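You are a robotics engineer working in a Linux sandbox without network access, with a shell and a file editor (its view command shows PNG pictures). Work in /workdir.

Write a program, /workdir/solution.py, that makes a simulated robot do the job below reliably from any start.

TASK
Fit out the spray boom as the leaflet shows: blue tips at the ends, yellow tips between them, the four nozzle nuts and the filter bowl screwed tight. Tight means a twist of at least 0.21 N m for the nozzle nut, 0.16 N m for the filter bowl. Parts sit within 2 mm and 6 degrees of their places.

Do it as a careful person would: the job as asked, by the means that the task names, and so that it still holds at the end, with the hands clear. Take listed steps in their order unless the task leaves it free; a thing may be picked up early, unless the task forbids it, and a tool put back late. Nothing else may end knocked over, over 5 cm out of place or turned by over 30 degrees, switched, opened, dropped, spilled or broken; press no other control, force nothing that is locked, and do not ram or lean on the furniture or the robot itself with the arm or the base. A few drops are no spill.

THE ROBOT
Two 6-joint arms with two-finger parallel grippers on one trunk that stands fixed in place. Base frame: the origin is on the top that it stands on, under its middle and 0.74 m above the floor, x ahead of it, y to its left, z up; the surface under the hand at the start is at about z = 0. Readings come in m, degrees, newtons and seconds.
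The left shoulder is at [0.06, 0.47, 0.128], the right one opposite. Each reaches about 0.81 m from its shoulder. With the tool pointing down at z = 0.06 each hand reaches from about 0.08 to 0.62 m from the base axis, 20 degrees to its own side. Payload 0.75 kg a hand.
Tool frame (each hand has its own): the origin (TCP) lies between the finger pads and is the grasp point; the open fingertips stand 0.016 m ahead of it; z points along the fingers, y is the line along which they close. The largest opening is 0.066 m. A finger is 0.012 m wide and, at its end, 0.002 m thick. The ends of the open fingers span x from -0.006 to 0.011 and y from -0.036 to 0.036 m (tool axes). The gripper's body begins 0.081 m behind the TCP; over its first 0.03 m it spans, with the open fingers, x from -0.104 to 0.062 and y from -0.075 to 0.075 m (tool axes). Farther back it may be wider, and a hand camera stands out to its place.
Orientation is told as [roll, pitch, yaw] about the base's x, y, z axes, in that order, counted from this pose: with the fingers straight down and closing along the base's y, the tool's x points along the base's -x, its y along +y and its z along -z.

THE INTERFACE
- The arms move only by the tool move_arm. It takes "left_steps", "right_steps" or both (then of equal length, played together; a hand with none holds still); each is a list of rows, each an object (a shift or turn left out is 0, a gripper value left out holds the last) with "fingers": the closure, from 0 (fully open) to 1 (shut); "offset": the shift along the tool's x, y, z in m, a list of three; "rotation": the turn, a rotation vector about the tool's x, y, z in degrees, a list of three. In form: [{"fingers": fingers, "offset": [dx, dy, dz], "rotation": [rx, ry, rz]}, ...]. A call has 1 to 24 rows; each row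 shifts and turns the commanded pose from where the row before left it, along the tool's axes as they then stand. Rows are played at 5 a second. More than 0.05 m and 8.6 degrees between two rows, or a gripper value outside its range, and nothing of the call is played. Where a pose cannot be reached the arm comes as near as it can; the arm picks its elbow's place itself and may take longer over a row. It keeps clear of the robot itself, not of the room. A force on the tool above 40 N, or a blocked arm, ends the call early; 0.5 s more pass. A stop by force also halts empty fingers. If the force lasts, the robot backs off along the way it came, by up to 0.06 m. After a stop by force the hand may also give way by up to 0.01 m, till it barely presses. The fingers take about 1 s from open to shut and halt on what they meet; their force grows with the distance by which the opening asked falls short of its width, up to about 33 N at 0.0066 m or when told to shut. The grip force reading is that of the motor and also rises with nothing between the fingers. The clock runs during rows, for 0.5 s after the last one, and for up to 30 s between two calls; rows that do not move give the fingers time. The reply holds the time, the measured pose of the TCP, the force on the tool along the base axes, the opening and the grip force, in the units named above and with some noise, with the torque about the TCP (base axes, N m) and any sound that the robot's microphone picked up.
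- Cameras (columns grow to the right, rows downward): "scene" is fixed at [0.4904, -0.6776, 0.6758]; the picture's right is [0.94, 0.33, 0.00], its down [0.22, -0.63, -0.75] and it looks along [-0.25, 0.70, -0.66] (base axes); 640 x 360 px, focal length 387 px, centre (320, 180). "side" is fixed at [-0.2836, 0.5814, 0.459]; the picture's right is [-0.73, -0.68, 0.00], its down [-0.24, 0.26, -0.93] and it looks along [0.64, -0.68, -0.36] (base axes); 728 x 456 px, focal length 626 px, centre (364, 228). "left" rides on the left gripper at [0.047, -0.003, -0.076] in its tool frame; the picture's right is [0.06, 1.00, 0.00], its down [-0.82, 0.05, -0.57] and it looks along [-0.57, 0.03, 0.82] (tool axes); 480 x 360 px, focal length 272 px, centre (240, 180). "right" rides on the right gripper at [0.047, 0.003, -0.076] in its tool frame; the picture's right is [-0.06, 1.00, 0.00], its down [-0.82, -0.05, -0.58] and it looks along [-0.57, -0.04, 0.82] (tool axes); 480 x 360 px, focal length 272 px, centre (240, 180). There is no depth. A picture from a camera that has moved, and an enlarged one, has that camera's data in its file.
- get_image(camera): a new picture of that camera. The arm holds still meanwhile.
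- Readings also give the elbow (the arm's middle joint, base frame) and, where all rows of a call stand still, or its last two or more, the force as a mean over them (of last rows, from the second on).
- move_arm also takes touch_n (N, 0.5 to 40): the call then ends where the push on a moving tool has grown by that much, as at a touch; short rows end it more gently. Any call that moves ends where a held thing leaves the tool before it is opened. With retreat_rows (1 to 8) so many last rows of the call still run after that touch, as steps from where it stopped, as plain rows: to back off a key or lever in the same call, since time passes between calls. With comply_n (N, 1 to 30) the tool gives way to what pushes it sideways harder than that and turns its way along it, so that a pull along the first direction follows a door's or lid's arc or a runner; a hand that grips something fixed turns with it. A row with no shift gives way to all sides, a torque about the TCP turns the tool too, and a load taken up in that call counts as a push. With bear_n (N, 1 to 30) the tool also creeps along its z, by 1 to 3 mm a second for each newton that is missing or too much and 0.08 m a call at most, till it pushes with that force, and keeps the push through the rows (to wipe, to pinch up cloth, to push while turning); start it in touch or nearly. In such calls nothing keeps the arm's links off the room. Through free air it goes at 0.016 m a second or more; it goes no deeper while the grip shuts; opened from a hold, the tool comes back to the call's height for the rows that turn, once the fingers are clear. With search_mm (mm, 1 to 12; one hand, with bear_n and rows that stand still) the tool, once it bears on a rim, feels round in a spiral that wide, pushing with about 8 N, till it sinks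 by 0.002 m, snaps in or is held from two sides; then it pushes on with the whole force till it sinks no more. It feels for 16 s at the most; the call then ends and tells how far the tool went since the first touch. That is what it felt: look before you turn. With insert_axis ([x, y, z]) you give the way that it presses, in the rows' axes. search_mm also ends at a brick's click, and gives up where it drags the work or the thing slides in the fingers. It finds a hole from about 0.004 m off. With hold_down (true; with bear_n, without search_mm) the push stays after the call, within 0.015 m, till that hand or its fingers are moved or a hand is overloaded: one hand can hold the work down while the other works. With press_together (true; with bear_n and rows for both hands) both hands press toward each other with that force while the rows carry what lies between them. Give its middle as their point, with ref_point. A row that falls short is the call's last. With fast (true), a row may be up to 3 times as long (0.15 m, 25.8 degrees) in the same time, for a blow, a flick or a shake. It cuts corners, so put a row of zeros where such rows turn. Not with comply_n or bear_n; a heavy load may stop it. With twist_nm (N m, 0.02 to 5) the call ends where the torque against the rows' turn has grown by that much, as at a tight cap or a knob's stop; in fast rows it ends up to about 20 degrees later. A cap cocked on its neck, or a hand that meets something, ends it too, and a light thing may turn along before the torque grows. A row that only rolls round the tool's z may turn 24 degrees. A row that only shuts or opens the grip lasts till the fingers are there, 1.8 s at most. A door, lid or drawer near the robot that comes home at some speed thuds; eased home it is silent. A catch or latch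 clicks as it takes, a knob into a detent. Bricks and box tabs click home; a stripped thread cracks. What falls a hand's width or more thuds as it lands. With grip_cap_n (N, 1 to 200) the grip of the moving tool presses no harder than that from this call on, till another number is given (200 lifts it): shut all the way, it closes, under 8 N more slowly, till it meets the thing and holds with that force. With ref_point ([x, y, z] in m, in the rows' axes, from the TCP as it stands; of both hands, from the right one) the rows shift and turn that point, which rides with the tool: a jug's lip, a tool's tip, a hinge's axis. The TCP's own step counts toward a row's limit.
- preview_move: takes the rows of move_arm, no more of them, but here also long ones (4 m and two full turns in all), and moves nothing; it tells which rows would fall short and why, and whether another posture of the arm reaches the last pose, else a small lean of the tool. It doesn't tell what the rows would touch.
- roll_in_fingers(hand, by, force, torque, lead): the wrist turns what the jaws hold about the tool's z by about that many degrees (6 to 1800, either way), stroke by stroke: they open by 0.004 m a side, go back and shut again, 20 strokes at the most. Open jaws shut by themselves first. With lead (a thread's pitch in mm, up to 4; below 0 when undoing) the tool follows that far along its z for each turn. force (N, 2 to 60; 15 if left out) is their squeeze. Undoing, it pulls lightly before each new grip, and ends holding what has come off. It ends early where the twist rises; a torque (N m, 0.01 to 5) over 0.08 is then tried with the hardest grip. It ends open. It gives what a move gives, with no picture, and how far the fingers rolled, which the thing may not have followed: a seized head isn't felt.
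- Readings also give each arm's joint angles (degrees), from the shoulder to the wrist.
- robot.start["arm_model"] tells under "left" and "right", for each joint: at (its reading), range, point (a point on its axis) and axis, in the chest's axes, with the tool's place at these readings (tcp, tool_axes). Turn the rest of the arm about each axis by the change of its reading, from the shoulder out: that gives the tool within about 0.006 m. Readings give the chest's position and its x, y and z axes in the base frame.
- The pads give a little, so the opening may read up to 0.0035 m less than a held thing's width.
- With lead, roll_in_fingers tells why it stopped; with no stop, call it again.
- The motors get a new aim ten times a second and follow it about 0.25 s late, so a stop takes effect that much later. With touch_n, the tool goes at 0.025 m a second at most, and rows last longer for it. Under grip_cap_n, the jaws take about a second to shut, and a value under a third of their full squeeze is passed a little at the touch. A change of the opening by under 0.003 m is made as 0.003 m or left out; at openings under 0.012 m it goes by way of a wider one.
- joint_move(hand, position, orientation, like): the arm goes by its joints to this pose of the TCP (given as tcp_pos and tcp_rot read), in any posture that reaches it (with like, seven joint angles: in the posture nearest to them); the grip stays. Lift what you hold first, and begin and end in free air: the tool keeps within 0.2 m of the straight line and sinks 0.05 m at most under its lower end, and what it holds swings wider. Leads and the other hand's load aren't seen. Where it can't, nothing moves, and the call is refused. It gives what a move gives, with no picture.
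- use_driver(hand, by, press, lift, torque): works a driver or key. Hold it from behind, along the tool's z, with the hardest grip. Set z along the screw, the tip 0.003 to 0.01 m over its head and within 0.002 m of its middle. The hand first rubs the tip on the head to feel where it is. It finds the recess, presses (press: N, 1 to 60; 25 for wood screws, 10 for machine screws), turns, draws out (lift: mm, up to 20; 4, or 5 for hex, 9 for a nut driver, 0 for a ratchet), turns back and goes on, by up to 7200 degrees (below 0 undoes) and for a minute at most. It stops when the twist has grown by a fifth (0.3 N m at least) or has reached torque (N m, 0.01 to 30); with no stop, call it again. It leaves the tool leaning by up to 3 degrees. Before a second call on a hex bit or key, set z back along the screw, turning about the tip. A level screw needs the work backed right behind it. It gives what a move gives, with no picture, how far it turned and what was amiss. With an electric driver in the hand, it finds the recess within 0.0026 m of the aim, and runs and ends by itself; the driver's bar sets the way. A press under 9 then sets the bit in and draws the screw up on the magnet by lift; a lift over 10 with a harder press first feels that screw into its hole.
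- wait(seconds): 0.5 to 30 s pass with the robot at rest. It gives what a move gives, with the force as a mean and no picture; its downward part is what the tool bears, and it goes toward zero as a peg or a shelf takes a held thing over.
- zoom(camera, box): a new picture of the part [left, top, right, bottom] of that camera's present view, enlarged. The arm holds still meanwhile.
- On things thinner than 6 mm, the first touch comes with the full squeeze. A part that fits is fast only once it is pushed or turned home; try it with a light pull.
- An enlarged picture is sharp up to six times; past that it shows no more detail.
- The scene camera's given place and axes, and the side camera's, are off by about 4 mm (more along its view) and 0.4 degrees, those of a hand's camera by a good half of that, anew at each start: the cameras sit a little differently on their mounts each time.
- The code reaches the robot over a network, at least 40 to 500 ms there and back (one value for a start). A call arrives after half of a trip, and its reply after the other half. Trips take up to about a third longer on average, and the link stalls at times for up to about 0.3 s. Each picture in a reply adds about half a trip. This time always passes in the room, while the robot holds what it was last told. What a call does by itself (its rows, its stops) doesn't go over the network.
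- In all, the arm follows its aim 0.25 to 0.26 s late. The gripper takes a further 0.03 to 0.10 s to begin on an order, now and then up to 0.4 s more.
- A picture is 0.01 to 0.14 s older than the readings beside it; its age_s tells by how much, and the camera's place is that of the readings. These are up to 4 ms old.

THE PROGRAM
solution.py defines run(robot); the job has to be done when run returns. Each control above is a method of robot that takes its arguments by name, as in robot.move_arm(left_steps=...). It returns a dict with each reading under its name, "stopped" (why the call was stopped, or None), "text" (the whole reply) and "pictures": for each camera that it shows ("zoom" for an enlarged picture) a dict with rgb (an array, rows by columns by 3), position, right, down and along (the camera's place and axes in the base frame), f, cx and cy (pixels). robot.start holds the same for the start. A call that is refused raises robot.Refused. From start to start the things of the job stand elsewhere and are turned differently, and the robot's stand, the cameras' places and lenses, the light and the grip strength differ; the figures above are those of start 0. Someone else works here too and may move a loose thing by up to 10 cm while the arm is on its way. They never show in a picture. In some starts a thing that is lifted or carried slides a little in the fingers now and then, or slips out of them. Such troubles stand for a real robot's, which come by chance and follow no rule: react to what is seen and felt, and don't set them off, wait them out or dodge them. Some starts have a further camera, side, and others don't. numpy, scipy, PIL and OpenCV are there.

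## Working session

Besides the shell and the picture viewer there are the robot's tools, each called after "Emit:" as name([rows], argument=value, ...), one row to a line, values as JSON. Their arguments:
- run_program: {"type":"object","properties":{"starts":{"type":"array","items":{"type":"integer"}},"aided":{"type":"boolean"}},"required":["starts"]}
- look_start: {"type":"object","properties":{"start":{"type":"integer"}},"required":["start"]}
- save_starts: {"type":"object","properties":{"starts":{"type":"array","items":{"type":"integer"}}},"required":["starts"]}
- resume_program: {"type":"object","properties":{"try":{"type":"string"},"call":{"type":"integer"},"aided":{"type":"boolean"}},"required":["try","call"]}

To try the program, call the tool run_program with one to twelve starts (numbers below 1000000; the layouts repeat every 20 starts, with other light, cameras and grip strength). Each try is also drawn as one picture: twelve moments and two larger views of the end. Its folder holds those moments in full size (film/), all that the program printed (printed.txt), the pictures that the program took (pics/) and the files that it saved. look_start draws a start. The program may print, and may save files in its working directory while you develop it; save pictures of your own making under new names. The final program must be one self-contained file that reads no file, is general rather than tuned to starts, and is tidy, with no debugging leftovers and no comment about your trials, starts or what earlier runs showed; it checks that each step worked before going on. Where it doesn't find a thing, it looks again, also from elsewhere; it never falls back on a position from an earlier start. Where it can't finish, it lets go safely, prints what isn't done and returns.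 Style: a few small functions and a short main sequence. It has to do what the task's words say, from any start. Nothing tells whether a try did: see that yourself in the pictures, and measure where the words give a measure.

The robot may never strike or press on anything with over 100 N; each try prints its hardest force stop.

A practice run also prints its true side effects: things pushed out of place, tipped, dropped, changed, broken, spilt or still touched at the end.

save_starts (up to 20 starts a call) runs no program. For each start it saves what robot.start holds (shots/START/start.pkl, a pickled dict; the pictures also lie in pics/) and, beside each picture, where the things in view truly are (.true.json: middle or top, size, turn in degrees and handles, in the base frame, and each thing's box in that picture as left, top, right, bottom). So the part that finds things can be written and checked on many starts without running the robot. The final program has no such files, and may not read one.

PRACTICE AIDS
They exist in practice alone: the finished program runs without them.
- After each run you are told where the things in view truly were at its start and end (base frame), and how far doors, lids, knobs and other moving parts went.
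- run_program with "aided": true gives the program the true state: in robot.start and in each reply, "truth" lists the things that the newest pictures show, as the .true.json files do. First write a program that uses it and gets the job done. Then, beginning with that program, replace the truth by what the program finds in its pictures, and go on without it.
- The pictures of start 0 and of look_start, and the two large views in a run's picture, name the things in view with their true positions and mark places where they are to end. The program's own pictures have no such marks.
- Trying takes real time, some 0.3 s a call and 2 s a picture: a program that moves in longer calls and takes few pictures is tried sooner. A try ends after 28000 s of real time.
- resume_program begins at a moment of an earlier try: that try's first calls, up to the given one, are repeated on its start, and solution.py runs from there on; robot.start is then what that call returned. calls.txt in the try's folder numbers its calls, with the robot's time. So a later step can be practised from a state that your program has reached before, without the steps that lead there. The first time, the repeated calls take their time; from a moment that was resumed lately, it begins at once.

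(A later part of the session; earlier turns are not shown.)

```bash
cd /workdir && wc -l src/*.py && cat src/z_main.py src/h_skills.py
```

```text
   89 src/a_geometry.py
  136 src/b_shapes.py
  203 src/c_fit.py
  234 src/d_arm.py
  108 src/e_find.py
  109 src/f_plan.py
   96 src/g_bench.py
  225 src/h_skills.py
   54 src/z_main.py
 1254 total
# ---------------------------------------------------------------- the job

ENDS, INNER = (STEMS[0], STEMS[3]), STEMS[1:3]


def one_by_one(kind, places):
    return [(stage, kind, y) for y in places for stage in (PUT_ON, SECURED)]


# All nuts are put on before any is turned, so that no tip lies loose while the boom is worked on.
STEPS = (one_by_one("strainer", ENDS + INNER) + one_by_one("blue tip", ENDS) + one_by_one("yellow tip", INNER)
         + [(PUT_ON, "nut", y) for y in ENDS + INNER] + [(SECURED, "nut", y) for y in STEMS]
         + one_by_one("filter", [0]) + one_by_one("bowl", [0]))


def open_steps(bench):
    return [(stage, kind, y) for stage, kind, y in STEPS if bench.stages.get((kind, y), TRIED) < stage]


def take_step(bench, stage, kind, y):
    (put_on if stage == PUT_ON else secure)(bench, kind, y)
    bench.stages[kind, y] = stage


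def clear_hands(bench):
    """Put back what a hand still holds, let go of anything else, and rise."""
    for arm in bench.arms:
        for _ in range(3):
            try:
                if arm.held and arm.opening > 5 * MM:
                    arm.unload()
                    set_down(bench, arm, *arm.origin)
                elif arm.shut:
                    let_go(arm)
                arm.rise()
                break
            except Trouble as trouble:
                print("While clearing the hands:", trouble)


def run(robot):
    bench = Bench(robot)
    for _ in range(12):
        try:
            bench.survey()
            for step in open_steps(bench):
                take_step(bench, *step)
            bench.use(None)
            break
        except Trouble as trouble:
            print("Setback:", trouble)
            clear_hands(bench)
    undone = [f"{kind} at {y} mm along the boom" for stage, kind, y in open_steps(bench) if stage == SECURED]
    print("Not done: " + ", ".join(undone) if undone else "The boom is fitted out.")
# ---------------------------------------------------------------- taking parts and putting them down

def check_hold(arm, view, reach):
    """Fit the held part in the picture; a fit that is no clear gain leaves the hold as it was."""
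    view = copy(view)
    view.camera, shape = arm.mount, SHAPES[arm.held.kind]
    old = fit_shape([view], shape, arm.held.frame, np.zeros(6), reach)
    new = search_shape([view], shape, arm.held.frame, [2 * MM, 1.5 * MM, 2.5 * MM, 2 * DEG, 4 * DEG, 0], reach, PAD * UP, 0)
    best = new if new.count > 1.15 * old.count else old
    if best.score < 0.3 or arm.opening < 5 * MM:
        raise Trouble(f"the {arm.held.kind} is not in the fingers as it should be")
    arm.held.frame = best.frame


def carrying(arm, frame, axes):
    """The tool's pose that brings the held part to the frame, turned as little as may be from these axes."""
    axes = swing(axes @ arm.held.frame[:3, 2], frame[:3, 2]) @ axes
    return pose(frame[:3, 3] - axes @ arm.held.frame[:3, 3], axes)


def pick(bench, arm, part, grip):
    """Close in on a part by sight, take it, and see how it sits in the fingers."""
    arm.travel(part.frame @ grip)
    arm.fingers(straddle(part.kind))
    clear = part.top - carry(part.frame @ grip, FINGERTIP)[:, 2].min()
    for lift, reach, rings in ((0.032, 8 * MM, 2), (0.012, 3 * MM, 0)):
        arm.go(raised(part.frame @ grip, clear + lift), 0.015)
        view, spread = arm.look(part.points), [8 * MM, 8 * MM, 5 * MM, 0, 0, 0.15 * (1 < part.tilt < 179)]
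        fit = search_shape([view], SHAPES[part.kind], part.frame, spread, reach, part.middle, rings)
        if fit.score < 0.3:
            arm.rise()
            return False
        part.frame = fit.frame
    arm.go(raised(part.frame @ grip, 0.008), 0.008)
    arm.sink(np.zeros(3), (part.frame @ grip)[:3, 3], 6)
    arm.unload()
    arm.fingers(0)
    arm.held, arm.origin = Part(part.kind, inv(arm.tool) @ part.frame), (part.frame, arm.tool)
    bench.loose.remove(part)
    arm.go(raised(arm.tool, 0.03), 0.008)
    check_hold(arm, arm.look(arm.load.points), 3 * MM)
    return True


def let_go(arm):
    arm.unload()
    arm.held = None
    arm.fingers(max(arm.opening, 0.012) + 0.014)


def set_down(bench, arm, frame, tool):
    """Put the held part on the table, feeling for it."""
    arm.travel(tool)
    arm.go(raised(carrying(arm, frame, tool[:3, :3]), 0.03), 0.015)
    arm.go(raised(carrying(arm, frame, tool[:3, :3]), 0.012), 0.008)
    arm.sink(arm.held.frame[:3, 3], raised(frame, -0.012)[:3, 3], 5, frame[2, 3] + 4 * MM)
    bench.loose.append(Part(arm.held.kind, frame))
    let_go(arm)
    arm.go(raised(arm.tool, 0.03), 0.008)


def lookout(arm, part):
    """The pose for a look at a part. A hand that cannot get over it faces it, to see it between the fingers."""
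    x, y, _ = part.middle - arm.chain.shoulder
    over = down(*part.middle[:2], CRUISE)
    return over if np.isfinite(arm.chain.strain(over)) else down(*over[:3, 3], np.arctan2(y, x) / DEG)


def fetch(bench, kind, seat):
    """Get a part of this kind straight into a hand that reaches the seat, and return that arm."""
    seen, arm = [], None
    for _ in range(16):
        move = plan(bench, kind, seat)
        if move.part not in seen or move.arm is not arm:
            arm = move.arm
            bench.loose.remove(move.part)
            seen = bench.refresh(bench.look_from(arm, lookout(arm, move.part)))
        elif not pick(bench, arm, move.part, move.grip):
            seen = []
        elif move.put:
            set_down(bench, arm, *move.put)
        else:
            return arm
    raise Trouble(f"no {kind} could be taken")


# ---------------------------------------------------------------- fitting parts to the boom

STROKE = 150
PITCH = 2 * MM
FINGER_END = MM * np.array([3.75, 0, 16.3])


def localise(bench, arm, views, screen, reach):
    """Correct the arm and the views by where these show the boom, leaving out what is behind the screen."""
    fit = search_shape([view.hiding(screen) for view in views], placed(bench.landmarks(), bench.boom), np.eye(4),
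                       [reach] * 3 + [3 * reach] * 3, reach, arm.tool[:3, 3], 2 * (len(views) == 1))
    if fit.score < 0.4:
        bench.astray = True
        raise Trouble("the boom is not where it was")
    arm.correct(inv(fit.frame) @ arm.tool, arm.angles)
    for view in views:
        view.camera = inv(fit.frame) @ view.camera


def look_closely(bench, arm, y, points):
    return arm.look(np.vstack([points, carry(bench.seat(y), lathe((14, 40), (14, 75)))]))


def load_offset(bench, arm, y):
    """Look how far the held part's foot is beside the seat's axis."""
    views = [arm.look(), look_closely(bench, arm, y, arm.load.points)]
    check_hold(arm, views[1], 4 * MM)
    localise(bench, arm, views, arm.load.points, 2.5 * MM)
    return norm(gap(arm.load.frame, bench.seat(y))[:2])


def check_tip(bench, view, y):
    """A tip lies loose till its nut is on, so see that it is still there."""
    for (kind, place), part in bench.fitted().items():
        if "tip" in kind and place == y:
            if view.share(part.sizes.colour, view.cover(carry(bench.boom, part.points))) < 0.15:
                bench.stages[kind, y] = TRIED
                raise Trouble(f"the {kind} has left its place")


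def insert(bench, arm, y):
    """Steer the held part into its seat, and let go of it there."""
    kind, sizes = arm.held.kind, arm.held.sizes
    arm.travel(carrying(arm, bench.seat(y, sizes.meets), POINTING_DOWN))
    for _ in range(4):
        arm.go(carrying(arm, bench.seat(y, sizes.meets + 28), POINTING_DOWN), 0.01)
        view = arm.look()
        localise(bench, arm, [view], arm.load.points, 7 * MM)
        check_tip(bench, view.hiding(arm.load.points), y)
        arm.go(carrying(arm, bench.seat(y, sizes.meets + 16), POINTING_DOWN), 0.01)
        arm.sink(arm.held.frame[:3, 3], bench.seat(y, sizes.meets + 9)[:3, 3], 6)
        if load_offset(bench, arm, y) < 3 * MM and arm.load.tilt < 3:
            arm.sink(arm.held.frame[:3, 3], bench.seat(y, sizes.aim)[:3, 3], sizes.push, sizes.guided * MM)
            deep = arm.load.frame[2, 3] < (sizes.rests + 2) * MM
            if deep or load_offset(bench, arm, y) < 1.6 * MM and arm.load.frame[2, 3] < (sizes.guided + 2) * MM:
                return let_go(arm)
        arm.unload()
    raise Trouble(f"the {kind} does not go into its place")


def part_on_seat(bench, arm, kind, y):
    """Look for a part of this kind on its seat. None if there is none."""
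    sizes = KINDS[kind]
    tries = [Part(kind, bench.seat(y, height)) for height in range(sizes.home, sizes.guided + 1, 3)]
    screen = np.vstack([tries[0].points, tries[-1].points])
    hover = down(*bench.seat(y)[:2, 3], screen[:, 2].max() + 0.026)
    bench.use(arm)
    if norm(gap(arm.tool, hover)[:2]) > 0.01:
        arm.travel(hover)
        arm.fingers(straddle(kind))
    arm.go(hover, 0.01)
    wide = arm.look()
    localise(bench, arm, [wide], screen, 7 * MM)
    near = look_closely(bench, arm, y, screen)
    localise(bench, arm, [wide, near], screen, 2.5 * MM)
    fit = max((fit_shape([near], SHAPES[kind][not sizes.tight:], part.frame, [MM, MM, 3 * MM, 0, 0, 0], 2.5 * MM)
               for part in tries), key=lambda fit: fit.count)
    part = Part(kind, fit.frame)
    crown = part.points[part.points[:, 2] > part.top - 5 * MM]
    return part if fit.score > 0.3 and near.share(sizes.colour, near.cover(crown)) > 0.2 else None


def press_home(arm, part):
    """Press a part down with the fingertips, till it takes a firm push."""
    top = np.r_[part.frame[:2, 3], part.top]
    arm.fingers(part.sizes.press * MM)
    arm.go(down(*top + 0.008 * UP) @ pose(-FINGER_END), 0.008)
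    arm.sink(FINGER_END, top + ((part.sizes.home - 8) * MM - part.frame[2, 3]) * UP, 25, top[2] + MM)
    arm.unload()
    arm.go(raised(arm.tool, 0.015), 0.008)
    arm.fingers(straddle(part.kind))


def screw_tight(arm, part):
    """Turn a part down stroke by stroke till it takes the twist that it needs."""
    grip, opening = down(*part.middle + PAD * UP), (part.sizes.width + 12) * MM
    arm.fingers(opening)
    arm.go(raised(grip, 0.01), 0.008)
    arm.sink(np.zeros(3), grip[:3, 3], 6)
    arm.unload()
    twists, friction, turned = [0.06] * 8, 0.06, STROKE / 2
    for _ in range(13):
        arm.roll(-turned)
        arm.fingers(0)
        turned = 0
        while turned < STROKE:
            step = 3 if twists[-1] > friction + 0.11 else 12.5
            arm.roll(step, PITCH)
            turned += step
            twists.append(arm.twist)
            friction = np.median(twists)
            if max(np.mean(twists[-2:]) - 0.08, np.mean(twists[-8:]) - 0.02) - friction > part.sizes.tight:
                arm.fingers(opening)
                return arm.go(raised(arm.tool, 0.03), 0.008)
        arm.fingers(opening)
    raise Trouble(f"the {part.kind} does not get tight")


def put_on(bench, kind, y):
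    """Bring a part to its seat, unless an earlier attempt has left it there."""
    if (kind, y) not in bench.stages or not part_on_seat(bench, bench.nearest_arm(y), kind, y):
        bench.stages[kind, y] = TRIED
        insert(bench, fetch(bench, kind, bench.seat(y)), y)


def secure(bench, kind, y):
    """Press or screw home the part that is on the seat, and see that it is home."""
    sizes, arm = KINDS[kind], bench.nearest_arm(y)
    for attempt in range(3):
        part = part_on_seat(bench, arm, kind, y)
        if not part:
            bench.stages[kind, y] = TRIED
            raise Trouble(f"the {kind} is not on its place")
        if (attempt or sizes.rests == sizes.home) and part.frame[2, 3] < (sizes.home + 3.5) * MM:
            return
        (screw_tight if sizes.tight else press_home)(arm, part)
    raise Trouble(f"the {kind} does not go home")
```

```bash
cd /workdir && cat src/e_find.py src/f_plan.py src/g_bench.py
```

```text
# ---------------------------------------------------------------- finding things

CELL = 3 * MM
TABLE = np.mgrid[-0.03:0.75:CELL, -0.66:0.66:CELL, 0:1].astype(np.float32)[..., 0].transpose(1, 2, 0)


def from_above(view, image, height):
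    """An image of the view, laid out on the table's cells as if all of it were at that height."""
    return cv2.remap(image, view.project(TABLE + height * UP).astype(np.float32) - 0.5, None, cv2.INTER_LINEAR)


def blobs(view, colour, width, height):
    """The pixels at the middles of patches that have this colour and about this width."""
    flat, size = from_above(view, view.colour(colour), height), width / CELL
    strength = cv2.GaussianBlur(flat, (0, 0), 0.3 * size) - cv2.GaussianBlur(flat, (0, 0), 0.7 * size)
    peaks = (strength > 0.12) & (strength == cv2.dilate(strength, np.ones((int(size) + 1,) * 2, np.uint8)))
    return view.project(TABLE[peaks] + height * UP)


def spot_boom(view, shape):
    """Try the boom's outline round each patch that may be its brass inlet."""
    blocks = MM * np.array([[0, y, 40] for y in STEMS + (0,)])
    plate = MM * np.array([[x, y, 10] for x in (-17, 17) for y in (-150, -120, -90, 90, 120, 150)])
    guesses = []
    for pixel in blobs(view, "yellow", 20 * MM, INLET[2]):
        for heading in np.arange(0, 360, 3) * DEG:
            frame = pose(view.on_level(pixel, INLET[2]), turn(heading * UP)) @ pose(-INLET)
            pixels = view.project(carry(frame, np.vstack([blocks, plate])))
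            light = (np.minimum(view.sample(view.tone("white"), pixels), 1.8) - 1.2) * view.shows(pixels)
            guesses.append((light[:5].sum() - light[5:].sum() / 2, frame))
    guesses.sort(key=lambda guess: guess[0])
    spread = [10 * MM] * 3 + [3 * DEG] * 3
    fits = [fit_shape([view], shape, frame, spread, 10 * MM) for _, frame in guesses[:8]]
    fits = [fit_shape([view], shape, fit.frame, spread, 3 * MM) for fit in fits]
    return max((fit for fit in fits if fit.score > 0.4 and fit.count > 100), key=lambda fit: fit.count, default=None)


def share_of_mat(view, part):
    """How much of the ring round a part shows the bare mat."""
    per_mm = view.focal / view.depth(part.middle) * MM
    return view.share("mat", view.cover(part.points, int(12 * per_mm)) > view.cover(part.points, int(3 * per_mm)))


def match_part(view, kind, pixel, tilt, heading, floor):
    """Fit a part in one of its resting poses to the patch at this pixel."""
    frame = raised(resting(kind, tilt, heading), floor)
    eye = carry(frame, UP * KINDS[kind].eyes[tilt] * MM)
    seen = view.on_level(pixel, eye[2])
    spread = [5 * MM, 5 * MM, 3 * MM, 0, 0, 0.3 * (0 < tilt < 180)]
    fit = fit_shape([view], SHAPES[kind], pose(seen - eye) @ frame, spread, 0.3 * KINDS[kind].width * MM, seen)
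    return Part(kind, fit.frame, fit.score * fit.count / (fit.count + 5))


def spot_part(view, kind, pixel):
    """The pose that best explains the patch at this pixel as a part of this kind."""
    first = match_part(view, kind, pixel, 0, 0, 0)
    on_board = share_of_mat(view, first) < 0.35
    if on_board:
        first = match_part(view, kind, pixel, 0, 0, 6 * MM)
    others = attitudes(kind, 30)[1:] if first.merit < 0.7 else []
    tries = [first] + [match_part(view, kind, pixel, tilt, heading, 10 * MM * on_board) for tilt, heading in others]
    best = max(tries, key=lambda part: part.merit + (0.25 if on_board else 0.1) * (part is first))
    whole = all(view.shows(view.project(part.points), 1).all() for part in (first, best))
    misplaced = kind == ("filter" if on_board else "red tip")
    return Part(kind, best.frame, best.merit * whole * (0.6 if misplaced else 1))


def spot_parts(view, boom, ground):
    """The loose parts that a view shows in full."""
    on_boom = sum(view.cover(carry(boom, points)) for points in BOOM_ROOM)
    parts = []
    for kind, sizes in KINDS.items():
        for pixel in blobs(view, sizes.colour, max(sizes.width, 19) * MM, sizes.eyes[0] * MM):
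            on_leaflet = ground[cell_of(view.on_level(pixel, sizes.eyes[0] * MM))] > 0.02
            if view.shows(pixel) and not on_boom[int(pixel[1]), int(pixel[0])] and not on_leaflet:
                parts.append(spot_part(view, kind, pixel))
    return [part for part in parts if part.merit > 0.43]


def distinct(parts):
    """The parts without those that take up the same room as an earlier one."""
    kept = []
    for part in parts:
        reach = 18 * MM + part.sizes.width * MM / 4
        if all(norm((part.points.mean(0) - other.points.mean(0))[:2]) > reach for other in kept):
            kept.append(part)
    return kept


def by_merit(parts):
    return sorted(parts, key=lambda part: -part.merit)


def cell_of(points):
    index = np.round((points[..., :2] - TABLE[0, 0, :2]) / CELL).astype(int)
    return np.clip(index[..., 0], 0, TABLE.shape[0] - 1), np.clip(index[..., 1], 0, TABLE.shape[1] - 1)


def ground_heights(views):
    """Heights over the table's cells. What covers the mat is a board if it is narrow.
    If it is wide, it is taken to rise away from the robot as the leaflet does."""
    bare = np.max([cv2.blur(from_above(view, view.colour("mat"), 0), (5, 5)) for view in views], axis=0) > 0.6
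    wide = cv2.morphologyEx(np.uint8(~bare), cv2.MORPH_OPEN, np.ones((51, 51), np.uint8))
    depth = np.cumsum(wide, axis=0)
    depth -= np.maximum.accumulate(depth * (wide == 0), axis=0)
    return np.where(wide, np.clip(1.4 * CELL * depth, 0.05, 0.27), 11 * MM * ~bare)


# ---------------------------------------------------------------- planning

LEVEL = 6 * MM
MAST = [lathe((55, 0), (55, 110)), lathe((30, 0), (30, 270)) - [0.015, 0, 0]]
LEANS = np.arange(-180, 180, 10)
SPINS = np.arange(-180, 180, 15)
PAD = 10 * MM
SPOTS = np.array([pose([x, y, 0]) for x in np.arange(0.1, 0.43, 0.025) for y in np.arange(-0.2, 0.21, 0.025)])

Move = namedtuple("Move", "cost arm part grip put")


class Room:
    """How far each place is from the nearest thing that stands as high."""

    def __init__(self, ground, solids):
        heights = ground.copy()
        for points in solids:
            hull = cv2.convexHull(np.int32(cell_of(points)[::-1]).T.copy())
            heights = np.maximum(heights, points[:, 2].max() * cv2.fillConvexPoly(np.zeros(heights.shape), hull, 1))
        self.gaps = CELL * np.array([cv2.distanceTransform(np.uint8(heights <= level), cv2.DIST_L2, 3).clip(0, 99)
                                     for level in np.arange(0, 0.28, LEVEL)])

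    def gap(self, points):
        level = np.clip(points[..., 2] / LEVEL, 0, len(self.gaps) - 1).astype(int)
        return self.gaps[(level,) + cell_of(points)] * (points[..., 2] > 0)

    def clutter(self, tools, opening):
        """The cost of each pose: about 1 for each corner of the hand that would touch something."""
        fingers = finger_pair(np.vstack([FINGERTIP[2:], FINGERTIP[2:4] / 2 + FINGERTIP[4:] / 2, FINGER_ROOT[1:3]]), opening)
        corners = np.vstack(fingers + [HAND])
        points = corners @ tools[..., :3, :3].swapaxes(-1, -2) + tools[..., None, :3, 3]
        return np.exp(-self.gap(points) / np.clip(5 * MM - 0.06 * corners[:, 2], 0, 12 * MM)).sum(-1)


def straddle(kind):
    """The fingers' opening for going down round a part."""
    return (KINDS[kind].width + 18) * MM


@cache
def grips(kind):
    """The tool's poses in a part's frame, for each lean against its axis and each spin about it."""
    return np.array([[pose(KINDS[kind].pinch * MM * UP, turn(spin * DEG * UP) @ turn([0, lean * DEG, 0]))
                      @ pose(PAD * UP, POINTING_DOWN) for spin in SPINS] for lean in LEANS])


def grip_costs(room, arm, part, shifts):
    """The cost of holding a part, by its shift, the lean and the spin."""
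    tools = part.frame @ grips(part.kind)
    usable = (np.abs(tools[..., 2, 1]) < 0.1) & (tools[..., 2, 2] < -0.45)
    tools = shifts[:, None] @ tools[usable]
    cost = arm.chain.strain(tools) + arm.chain.strain(pose(0.035 * UP) @ tools)
    cost += np.radians(degrees_between(tools[..., :3, 2], -UP)) + 0.2 * (1 + tools[..., 0, 0])
    cost[np.isfinite(cost)] += room.clutter(tools[np.isfinite(cost)], straddle(part.kind))
    costs = np.full((len(shifts),) + usable.shape, np.inf, np.float32)
    costs[:, usable] = cost
    return costs


def seat_strain(arm, kind, seat):
    sizes = KINDS[kind]
    return arm.chain.strain(down(*seat[:2, 3], (sizes.meets + sizes.pinch + 20) * MM + PAD))


def plan_relays(room, arms, kind, direct):
    """For each arm and lean: the cost still to come once a part is held so, and where to put it down.

    Putting a part down and taking it again passes it to the other arm, or stands it up.
    """
    rests = [Part(kind, resting(kind, tilt, heading)) for tilt, heading in attitudes(kind, 15)]
    ends = np.array([[carry(rest.frame, [0, 0, 0]), rest.middle] for rest in rests]) * [1, 1, 0] + MM * UP
    gaps = room.gap(ends[:, None] + SPOTS[:, None, :3, 3]).min(-1) - KINDS[kind].width * MM / 2
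    crowding = np.where(gaps > 6 * MM, 2 + 4 * np.exp(-gaps / (8 * MM)), np.inf)
    costs = np.array([[grip_costs(room, arm, rest, SPOTS) for rest in rests] for arm in arms])
    least, to_come = costs.min(-1), direct
    for _ in range(3):
        resting_cost = (least + to_come[:, None, None]).min(axis=(0, 3)) + crowding
        puts = least + resting_cost[..., None]
        to_come = np.minimum(direct, puts.min(axis=(1, 2)))

    def where(arm, lean):
        rest, spot = np.unravel_index(puts[arm, ..., lean].argmin(), crowding.shape)
        frame = SPOTS[spot] @ rests[rest].frame
        return frame, frame @ grips(kind)[lean, costs[arm, rest, spot, lean].argmin()]

    return to_come, where


def plan(bench, kind, seat):
    """The first move of the cheapest way to bring a part of this kind to the seat."""
    direct = np.array([np.where(LEANS == 0, 2 * seat_strain(arm, kind, seat), np.inf) for arm in bench.arms])
    parts = [part for part in bench.loose if part.kind == kind]
    if not parts:
        raise Trouble(f"no loose {kind} is in sight")
    costs = np.array([[grip_costs(room, arm, part, np.eye(4)[None])[0] + 0.5 * norm(gap(arm.tool, part.frame)[:2])
                       for arm in bench.arms] for part in parts for room in [bench.room(without=part)]])
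    to_come, where = direct, None
    if (costs + direct[..., None]).min() > 2.5:
        to_come, where = plan_relays(bench.room(), bench.arms, kind, direct)
    doubt = np.array([15 * max(0.8 - part.merit, 0) for part in parts])
    costs = costs + to_come[..., None] + doubt[:, None, None, None]
    if not np.isfinite(costs.min()):
        raise Trouble(f"no {kind} is within reach")
    part, arm, lean, spin = np.unravel_index(costs.argmin(), costs.shape)
    put = where(arm, lean) if to_come[arm, lean] < direct[arm, lean] else None
    return Move(costs.min(), bench.arms[arm], parts[part], grips(kind)[lean, spin], put)


# ---------------------------------------------------------------- knowing the bench

# Places to look from with the left hand, as x, y, z, yaw and pitch; the right hand mirrors them.
STATIONS = np.array([[0.16, 0.08, 0.24, 0, 25], [0.16, 0.3, 0.24, 0, 25], [0.34, 0.3, 0.24, 0, 10], [0.32, 0.1, 0.22, 0, 10]])
SECOND_LOOKS = np.array([[0, 0, 0, 0, 0], [0, -0.07, 0, 0, 8], [0.02, 0.07, 0, 0, -8]])

TRIED, PUT_ON, SECURED = range(3)


class Bench:
    """Both arms, what they have seen, and the stage of each part by its kind and place on the boom."""

    def __init__(self, robot):
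        self.arms = [Arm(robot, "left"), Arm(robot, "right")]
        self.boom, self.ground, self.loose, self.stages = None, None, [], {}
        self.surveys, self.astray = 0, False

    def seat(self, y, height=0):
        return self.boom @ pose([0, y * MM, height * MM])

    def nearest_arm(self, y):
        return min(self.arms, key=lambda arm: norm(arm.chain.wrist(self.seat(y))))

    def use(self, arm):
        for other in self.arms:
            if other is not arm:
                other.park()

    def look_from(self, arm, tool):
        self.use(arm)
        arm.travel(tool)
        if arm.opening < FULL_OPENING - 3 * MM:
            arm.fingers(FULL_OPENING)
        return arm.look()

    def stations(self, arm, round_number):
        shift = SECOND_LOOKS[round_number % len(SECOND_LOOKS)]
        return [down(*station * [1, arm.side, 1, 1, 1]) for station in STATIONS + shift]

    def over_boom(self, arm, boom):
        along = boom[:3, 1] * np.sign(boom[1, 1])
        return down(*(boom[:3, 3] + 0.14 * arm.side * along)[:2], 0.19)

    def sight_boom(self, arm, stations):
        for station in stations:
            fit = spot_boom(self.look_from(arm, station), PLATE + self.landmarks())
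            if fit:
                return fit.frame
        raise Trouble("the boom is not in sight")

    def find_boom(self):
        """Find the boom, and tie both arms to it where each of them sees it."""
        stations = [station for round_number in (1, 0, 2) for station in self.stations(self.arms[0], round_number)]
        rough, sightings = self.sight_boom(self.arms[0], stations), []
        for arm in self.arms:
            stations = [pose([x, y * arm.side, 0]) @ self.over_boom(arm, rough) for x, y in ((0, 0), (0.03, -0.07))]
            self.use(arm)
            arm.travel(stations[0])
            arm.find_mount()
            sightings.append((inv(self.sight_boom(arm, stations)) @ arm.tool, arm.tool, arm.angles))
        on_boom, on_table, angles = zip(*sightings)
        self.boom = level_match(on_boom, on_table)
        for arm, tool, joints in zip(self.arms, on_boom, angles):
            arm.correct(self.boom @ tool, joints)

    def survey(self):
        """Look the table over for loose parts and for what is in the way."""
        if self.boom is None or self.astray:
            self.astray = False
            self.find_boom()
        views = [self.look_from(arm, station) for arm in self.arms
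                 for station in [self.over_boom(arm, self.boom)] + self.stations(arm, self.surveys)]
        self.surveys += 1
        self.ground = ground_heights(views)
        self.loose = distinct(by_merit(part for view in views for part in spot_parts(view, self.boom, self.ground)))

    def refresh(self, view):
        """Take over the parts that a new view shows, and return them."""
        seen = distinct(by_merit(spot_parts(view, self.boom, self.ground)))
        self.loose = distinct(seen + self.loose)
        return seen

    def fitted(self):
        """The parts on the boom, by kind and place, in the boom's frame."""
        return {(kind, y): Part(kind, pose(MM * np.r_[0, y, KINDS[kind].home if stage == SECURED else KINDS[kind].rests]))
                for (kind, y), stage in self.stages.items() if stage != TRIED}

    def landmarks(self):
        """The boom, and what shows of the parts on it."""
        return BOOM + [piece for part in self.fitted().values() for piece in part.shape[not part.sizes.tight:]]

    def room(self, without=None):
        boom = [carry(self.boom, points) for points in PIPES + [piece.points for piece in self.landmarks()]]
        return Room(self.ground, MAST + boom + [part.points for part in self.loose if part is not without])
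```

```bash
cd /workdir && cat src/a_geometry.py src/b_shapes.py src/c_fit.py
```

```text
"""Fit out the spray boom: strainers, tips, nuts, line filter and bowl, in the leaflet's order.

The arms' readings are too coarse for these fits, so all fine work is steered by the hand
cameras: outlines of the boom, the parts and the fingertips are fitted to the pictures' edges.
Lengths are in metres, except in the tables of shapes, which are in millimetres.
"""
from collections import namedtuple
from copy import copy
from dataclasses import dataclass
from functools import cache

import cv2
import numpy as np
from numpy.linalg import inv, norm
from scipy.ndimage import map_coordinates
from scipy.spatial.transform import Rotation

MM = 0.001
DEG = np.pi / 180
UP = np.array([0.0, 0.0, 1.0])
POINTING_DOWN = np.diag([-1.0, 1.0, -1.0])


class Trouble(Exception):
    """A step did not work out."""


# ---------------------------------------------------------------- geometry

def pose(position=(0, 0, 0), axes=np.eye(3)):
    frame = np.eye(4)
    frame[:3, :3], frame[:3, 3] = axes, position
    return frame


def turn(vector):
    return cv2.Rodrigues(np.asarray(vector, float))[0]


def turn_vector(axes):
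    return Rotation.from_matrix(axes).as_rotvec()


def carry(frame, points):
    return np.asarray(points) @ frame[:3, :3].T + frame[:3, 3]


def nudged(frame, change, pivot=None):
    """The frame shifted by change[:3] and turned by change[3:] about the pivot."""
    pivot = frame[:3, 3] if pivot is None else pivot
    spin = turn(change[3:])
    return pose(pivot + change[:3] - spin @ pivot, spin) @ frame


def gap(frame, goal):
    """The shift and the turn that take the frame to the goal."""
    return np.r_[goal[:3, 3] - frame[:3, 3], turn_vector(goal[:3, :3] @ frame[:3, :3].T)]


def raised(frame, height):
    return pose(height * UP) @ frame


def unit(vector):
    return vector / np.maximum(norm(vector, axis=-1, keepdims=True), 1e-12)


def swing(start, end):
    """The least turn that takes one direction to another."""
    axis = np.cross(start, end)
    return turn(unit(axis) * np.arctan2(norm(axis), start @ end))


def degrees_between(a, b):
    return np.arccos(np.clip((unit(a) * unit(b)).sum(-1), -1, 1)) / DEG


def level_match(frames, others):
    """The shift and turn along the table that take some frames nearest to others."""
    ends = [[0, -0.07, 0], [0, 0.07, 0]]
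    a, b = (np.vstack([carry(frame, ends) for frame in group]) * [1, 1, 0] for group in (frames, others))
    spin = turn(np.angle(np.vdot((a - a.mean(0)) @ [1, 1j, 0], (b - b.mean(0)) @ [1, 1j, 0])) * UP)
    return pose(b.mean(0) - spin @ a.mean(0), spin)


def down(x, y, z, yaw=0, pitch=0):
    return pose([x, y, z], turn(yaw * DEG * UP) @ turn([0, pitch * DEG, 0]) @ POINTING_DOWN)


# ---------------------------------------------------------------- shapes

# A convex piece of a thing, with the tone that is stronger inside its outline than outside.
# A mark is a flat patch that shows only from the side that its normal points to.
Piece = namedtuple("Piece", "tone points normal", defaults=[None])


def lathe(*profile, y=0):
    a = np.arange(36) * 10 * DEG
    return MM * np.vstack([np.c_[r * np.cos(a), y + r * np.sin(a), z + 0 * a] for r, z in profile])


def block(half_x, half_y, heights, corner, y=0):
    a = (np.arange(20) + 0.5) * 18 * DEG
    rim = np.c_[np.cos(a), np.sin(a)]
    rim = np.sign(rim) * (np.array([half_x, half_y]) - corner) + corner * rim + [0, y]
    return MM * np.vstack([np.c_[rim, z + 0 * a] for z in heights])


def placed(shape, frame):
    return [Piece(p.tone, carry(frame, p.points), None if p.normal is None else frame[:3, :3] @ p.normal)
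            for p in shape]


def tip_shape(tone):
    return [Piece(tone, lathe((4.2, 0), (4.7, 0.5), (4.7, 4))),
            Piece(tone, lathe((9.5, 4), (9.5, 6.5))),
            Piece(tone, lathe((6, 6.5), (6, 17.4), (4.3, 19))),
            Piece("hole", lathe((0.9, 19)), UP)]


SHAPES = {
    "strainer": [Piece("pale", lathe((6.5, 0), (7, 0.5), (7, 26))),
                 Piece("white", lathe((9.5, 26), (9.5, 30))),
                 Piece("hole", lathe((5, 29)), UP)],
    "blue tip": tip_shape("blue"),
    "yellow tip": tip_shape("yellow"),
    "red tip": tip_shape("red"),
    "nut": [Piece("red", lathe((14.2, 0), (14.2, 17))),
            Piece("red", lathe((13.75, 17), (13.75, 19.3), (13, 20))),
            Piece("dark", lathe((6.5, 20)), UP),
            Piece("dark", lathe((10.8, 0)), -UP)],
    "filter": [Piece("red", lathe((8.5, 0), (9, 0.5), (9, 4.5))),
               Piece("grey", lathe((9, 4.5), (9, 36))),
               Piece("red", lathe((9, 36), (9, 41), (8, 42)))],
    "bowl": [Piece("grey", lathe((16.5, 13), (16.5, 47.8), (15.3, 49))),
             Piece("dark", lathe((17.6, 0), (17.6, 13))),
             Piece("white", lathe((16.5, 47.8)), UP)],
}

# colour: what gives a part away. pinch, width: the height at which the pads take it, and its width there.
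# eyes: for each tilt at which it can rest on the table, the height on its axis at which that colour shows.
# meets, guided, aim, rests, home: its foot's heights where it first passes something on the boom,
#     where the boom begins to guide it, where the hand takes it, where it stays, and where it is fitted.
#     A nut is let go above its thread, to slide down its tip and centre itself.
# push: the force in N with which it is put in while it is held.
# press: the fingers' opening for pressing it home. tight: the twist in N m, if it is screwed on.
Kind = namedtuple("Kind", "colour pinch width eyes meets guided aim rests home push press tight")
KINDS = {
    "strainer": Kind("white", 26, 19, {0: 29, 85: 22, 180: 10}, 68, 67, 56, 65, 43, 8, 12.5, 0),
    "blue tip": Kind("blue", 16, 12, {0: 9, 108: 9}, 73, 72, 65, 69, 69, 12, 0, 0),
    "yellow tip": Kind("yellow", 16, 12, {0: 9, 108: 9}, 73, 72, 65, 69, 69, 12, 0, 0),
    "red tip": Kind("red", 16, 12, {0: 9}, 73, 72, 65, 69, 69, 12, 0, 0),
    "nut": Kind("orange", 11, 29, {0: 12, 90: 10, 180: 8}, 88, 74, 72, 65, 59, 5, 0, 0.21),
    "filter": Kind("red", 34, 18, {0: 40, 90: 39}, 52, 51, 43, 47, 44, 15, 0, 0),
    "bowl": Kind("glass", 35, 33, {0: 30, 92: 30, 180: 30}, 86, 53, 44, 48, 41, 5, 0, 0.16),
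}


@dataclass(eq=False)
class Part:
    kind: str
    frame: np.ndarray
    merit: float = 1

    @property
    def sizes(self):
        return KINDS[self.kind]

    @property
    def shape(self):
        return placed(SHAPES[self.kind], self.frame)

    @property
    def points(self):
        return np.vstack([piece.points for piece in self.shape])

    @property
    def middle(self):
        return carry(self.frame, UP * self.sizes.pinch * MM)

    @property
    def top(self):
        return self.points[:, 2].max()

    @property
    def tilt(self):
        return degrees_between(self.frame[:3, 2], UP)


def resting(kind, tilt, heading):
    """The frame of a part that rests on the table with its middle over the origin."""
    part = Part(kind, pose(axes=turn(heading * DEG * UP) @ turn([0, tilt * DEG, 0])))
    return pose(-np.r_[part.middle[:2], part.points[:, 2].min()]) @ part.frame


def attitudes(kind, step):
    """The tilts and headings at which a part can rest, upright first."""
    return [(tilt, heading) for tilt in KINDS[kind].eyes for heading in range(0, 360 if tilt % 180 else 1, step)]


# The boom's frame lies on the table under the filter neck, with y along the pipe
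# and x toward the brass inlet.
STEMS = (-180, -60, 60, 180)
INLET = np.array([35, 0, 27]) * MM
PLATE = [Piece("white", np.vstack([block(24, half, [10], 4) for half in range(225, 0, -20)]))]
BOOM = ([Piece("dark", block(12.65, 12.65, [10.4 if abs(y) < 100 else 18, 39.8], 2.5, y)) for y in STEMS]
        + [Piece("dark", block(16, 17.5, [10.4, 39.8], 3))]
        + [Piece("dark", lathe((13.5, 40), (13.5, 51), (12.5, 52))), Piece("hole", lathe((9.3, 50.8)), UP)]
        + [Piece("dark", lathe((10.5, 40), (10.5, 67), (9.5, 68), y=y)) for y in STEMS]
        + [Piece("hole", lathe((7.3, 66.9), y=y), UP) for y in STEMS])
PIPES = [block(13, 193, [10, 40], 5), block(15, 12, [10, 40], 5) + INLET * [1, 0, 0]]
BOOM_ROOM = PIPES + [block(18, 198, [10, 88], 10), PLATE[0].points]

# Corners of one finger in the tool's frame, with y counted from its pad.
FINGERTIP = MM * np.array([[8.64, 0.03, 16.44], [-1.13, -0.1, 16.06], [8.64, 1.64, 16.44], [-1.13, 1.64, 16.06],
                           [14.68, 14.97, -14], [-12.12, 3.05, -14]])
FINGER_ROOT = MM * np.array([[20, 3, -35], [20, 26, -35], [-20, 26, -35], [-20, 3, -35], [25, 70, -50], [-25, 5, -50]])
HAND = MM * np.array([[x, y, -75] for x in (-104, -52, 0, 62) for y in (-75, -25, 25, 75)]
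                     + [[x, y, z] for x in (-45, 45) for y in (-35, 35) for z in (-150, -220)] + [[-110, 0, -130]])


def finger_pair(corners, opening):
    return [(corners + [0, opening / 2, 0]) * [1, side, 1] for side in (-1, 1)]


# ---------------------------------------------------------------- fitting outlines to pictures

TONES = {
    "red": lambda r, g, b: (r - g) / 70,
    "grey": lambda r, g, b: ((r + b) / 2 - g) / 35,
    "pale": lambda r, g, b: np.minimum(((r + b) / 2 - g) / 35, r / 140 - 1),
    "blue": lambda r, g, b: (b - (r + g) / 2) / 90,
    "yellow": lambda r, g, b: ((r + g) / 2 - b) / 90,
    "white": lambda r, g, b: r / 90,
    "dark": lambda r, g, b: -np.minimum(np.maximum(g, b), 120) / 60,
    "hole": lambda r, g, b: -1.5 * np.log((r + g + b) / 3 + 12),
}
COLOURS = {
    "mat": lambda r, g, b: (g > 1.12 * r + 4) & (g > 1.07 * b + 2),
    "orange": lambda r, g, b: (r > 1.45 * g + 10) & (g > 1.3 * b),
    "red": lambda r, g, b: (r > 1.45 * g + 10) & (g < 1.3 * b),
    "yellow": lambda r, g, b: (g > 1.45 * b + 15) & (r > 0.95 * g) & (r < 1.45 * g + 10),
    "blue": lambda r, g, b: (b > 1.15 * g + 10) & (b > 1.3 * r + 10),
    "white": lambda r, g, b: (b > 0.88 * r) & (r > 0.88 * g) & (b > 140),
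    "glass": lambda r, g, b: (b > 1.05 * r) & (b > 0.9 * g) & (b < 1.2 * g) & (g > 55) & (r < 170),
}


def white_balance(picture):
    """The gains that give the green mat its usual tint and brightness."""
    r, g, b = picture["rgb"].reshape(-1, 3).T.astype(float)
    mat = (g > 1.8 * r) & (g > 1.15 * b) & (g > 35)
    if mat.sum() < 1000:
        return np.ones(3)
    cast = np.median(b[mat] / g[mat]) / 0.72
    return np.array([cast ** 0.6, 1, 1 / cast]) * 120 / np.median(g[mat])


class View:
    """A picture, its camera's pose, and the part of it that the fingers hide."""

    def __init__(self, picture, camera, gains):
        self.rgb = cv2.GaussianBlur((picture["rgb"] * gains).astype(np.float32), (0, 0), 0.7)
        self.camera = camera
        self.focal, self.centre = picture["f"], np.array([picture["cx"], picture["cy"]])
        self.hidden = np.zeros(self.rgb.shape[:2], np.uint8)
        self.tones = {}

    def tone(self, name):
        if name not in self.tones:
            self.tones[name] = TONES[name](*self.rgb.transpose(2, 0, 1))
        return self.tones[name]

    def colour(self, name):
        return COLOURS[name](*self.rgb.transpose(2, 0, 1)) * (1 - self.hidden).astype(np.float32)

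    def depth(self, points):
        return (points - self.camera[:3, 3]) @ self.camera[:3, 2]

    def project(self, points):
        local = (points - self.camera[:3, 3]) @ self.camera[:3, :3]
        return local[..., :2] / np.maximum(local[..., 2:], 0.005) * self.focal + self.centre

    def on_level(self, pixels, height):
        """Where the rays through these pixels meet a level plane."""
        flat = (np.asarray(pixels, float) - self.centre) / self.focal
        rays = flat @ self.camera[:3, :2].T + self.camera[:3, 2]
        return self.camera[:3, 3] + rays * (height - self.camera[2, 3]) / np.minimum(rays[..., 2:], -0.05)

    def cover(self, points, margin=0):
        """Mask of the convex hull of the points."""
        mask = np.zeros_like(self.hidden)
        hull = cv2.convexHull(np.round(8 * (self.project(points) - 0.5)).astype(np.int32))
        cv2.fillConvexPoly(mask, hull, 1, shift=3)
        if margin:
            cv2.polylines(mask, [hull], True, 1, 2 * margin, shift=3)
        return mask

    def hiding(self, points):
        view = copy(self)
        view.hidden = self.hidden | self.cover(points, int(self.focal / 130))
        return view

    def share(self, colour, mask):
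        """How much of what is in sight within the mask has this colour."""
        return self.colour(colour)[mask > 0].sum() / max((mask > self.hidden).sum(), 1)

    def shows(self, pixels, border=3):
        height, width = self.hidden.shape
        inside = (pixels >= border).all(-1) & (pixels < [width - border, height - border]).all(-1)
        columns, rows = np.where(inside[..., None], pixels, 0).astype(int).T
        return inside & (self.hidden[rows, columns] == 0).T

    def sample(self, image, pixels):
        return map_coordinates(image, [pixels[..., 1] - 0.5, pixels[..., 0] - 0.5], order=1, mode="nearest")


def outline(view, shape):
    """Visible points on the outlines of a shape's pieces, their outward normals and their tones."""
    hulls = []
    for piece in shape:
        points = piece.points[view.depth(piece.points) > 0.02]
        facing = piece.normal is None or unit(view.camera[:3, 3] - piece.points[0]) @ piece.normal > 0.4
        if len(points) > 2 and facing:
            pixels = view.project(points)
            order = cv2.convexHull(pixels.astype(np.float32), returnPoints=False)[:, 0]
            sides = np.roll(pixels[order], -1, 0) - pixels[order]
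            hulls.append((piece, points[order], pixels[order], sides, unit(sides[:, ::-1] * [1, -1])))
    found = [(np.zeros((0, 3)), np.zeros((0, 2)), np.zeros(0, "U6"))]
    for n, (piece, corners, _, sides, normals) in enumerate(hulls):
        ends = np.r_[0, np.cumsum(norm(sides, axis=1))]
        at = np.interp(np.arange(0, ends[-1], np.clip(ends[-1] / 60, 2, 6)), ends, np.arange(len(ends)))
        side, share = np.minimum(at.astype(int), len(corners) - 1), at[:, None] % 1
        points = corners[side] * (1 - share) + np.roll(corners, -1, 0)[side] * share
        pixels = view.project(points)
        keep = view.shows(pixels)
        for m, (other, _, other_pixels, _, other_normals) in enumerate(hulls):
            merges = other.tone == piece.tone and piece.normal is None
            if m != n and other.normal is None and (merges or m > n) and keep.any():
                outside = (pixels @ other_normals.T - (other_pixels * other_normals).sum(1)).max(1)
                keep &= outside > (0.3 * np.sign(m - n) if merges else 1.5)
        found.append((points[keep], normals[side[keep]], np.full(keep.sum(), piece.tone, "U6")))
    return [np.concatenate(column) for column in zip(*found)]


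def edge_offsets(view, pixels, normals, tones, reach):
    """How far along each normal its tone falls off, in pixels (nan where it doesn't)."""
    steps = np.arange(-reach - 1, reach + 1.01, 0.5)
    profiles = np.zeros((len(pixels), len(steps)))
    for name in set(tones):
        mine = tones == name
        profiles[mine] = view.sample(view.tone(name), pixels[mine, None] + steps[:, None] * normals[mine, None])
    fall, steps = profiles[:, :-4] - profiles[:, 4:], steps[2:-2]
    before, peak, after = fall[:, :-2], fall[:, 1:-1], fall[:, 2:]
    merit = np.where((peak >= before) & (peak > after) & (peak > 0.1), np.sqrt(np.abs(peak)), 0)
    best = np.arange(len(pixels)), np.argmax(merit * np.exp(-0.5 * (steps[1:-1] / reach) ** 2), axis=1)
    bend = np.minimum(before[best] - 2 * peak[best] + after[best], -1e-6)
    return np.where(merit[best] > 0, steps[1:-1][best[1]] + 0.25 * (before[best] - after[best]) / bend, np.nan)


Fit = namedtuple("Fit", "frame change score count")


def fit_edges(views, edges, frame, spread, reach, pivot=None, change=np.zeros(6)):
    """Move a frame till its edges lie on the pictures' edges.

    edges(view, frame) lists them; spread says how far each shift and turn about the pivot is
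    likely to go, and change is the first guess at them; reach is how far the first search for
    edges goes. The score is the share of edge points that found their match.
    """
    pivot = frame[:3, 3] if pivot is None else pivot
    spread = np.asarray(spread, float)
    for step in range(9):
        now, normal, target, matched = nudged(frame, change, pivot), np.eye(6), -change / (spread + 1e-12), []
        for view in views:
            points, normals, tones = edges(view, now)
            if len(points) < 6:
                matched.append(np.zeros(1))
                continue
            pixels = view.project(points)
            per_metre = view.focal / np.median(view.depth(points))
            close = max(1.0, 0.3 * MM * per_metre)
            search = max(2 * close, reach * per_metre * 0.62 ** step)
            offsets = edge_offsets(view, pixels, normals, tones, search)
            matched.append(np.abs(offsets) < close)
            weights = np.nan_to_num(1 / (1 + (3 * offsets / search) ** 2)) / (0.7 * search) ** 2
            arms = points - pivot - change[:3]
            motions = [np.broadcast_to(e, arms.shape) for e in np.eye(3)] + [np.cross(e, arms) for e in np.eye(3)]
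            slopes = np.array([((view.project(points + 1e-5 * m) - pixels) * normals).sum(1) for m in motions])
            slopes *= 1e5 * spread[:, None]
            normal += slopes * weights @ slopes.T
            target += slopes * weights @ np.nan_to_num(offsets)
        change = change + spread * np.linalg.solve(normal, target)
    matched = np.concatenate(matched)
    return Fit(nudged(frame, change, pivot), change, matched.mean(), int(matched.sum()))


def fit_shape(views, shape, *guess):
    return fit_edges(views, lambda view, now: outline(view, placed(shape, now)), *guess)


def search_shape(views, shape, frame, spread, reach, pivot, rings):
    """Fit a shape. While the fit is poor, begin anew on rings round it, then on each side of it."""
    grid = [[x, y, 0, 0, 0, 0] for x in range(-rings, rings + 1) for y in range(-rings, rings + 1) if x or y]
    sides = 1.2 * np.vstack([np.eye(6), -np.eye(6)])[np.tile(spread, 2) > 0]
    best = fit_shape(views, shape, frame, spread, reach, pivot)
    for starts, good in ((sides, 0.8), (grid, 0.6), (sides, 0.6)):
        if best.score < good:
            fits = [fit_shape(views, shape, frame, spread, reach, pivot, best.change + np.multiply(start, spread))
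                    for start in starts]
            best = max(fits + [best], key=lambda fit: fit.count * (1.08 if fit is best else 1))
    return best


def finger_edges(view, tool, opening):
    """Points, normals and tones of the fingertips' outlines."""
    points, normals = [], []
    for side, corners in zip((-1, 1), finger_pair(FINGERTIP, opening)):
        corners = carry(tool, corners)
        for a, b, count in ((4, 2, 20), (2, 0, 3), (0, 1, 16), (1, 5, 20)):
            points.append(np.linspace(corners[a], corners[b], count + 4)[2:-2])
            along = unit(view.project(corners[b]) - view.project(corners[a]))
            normals.append(np.tile(side * along[::-1] * [-1, 1], (count, 1)))
    points, normals = np.vstack(points), np.vstack(normals)
    keep = view.shows(view.project(points))
    return points[keep], normals[keep], np.full(keep.sum(), "dark")
```

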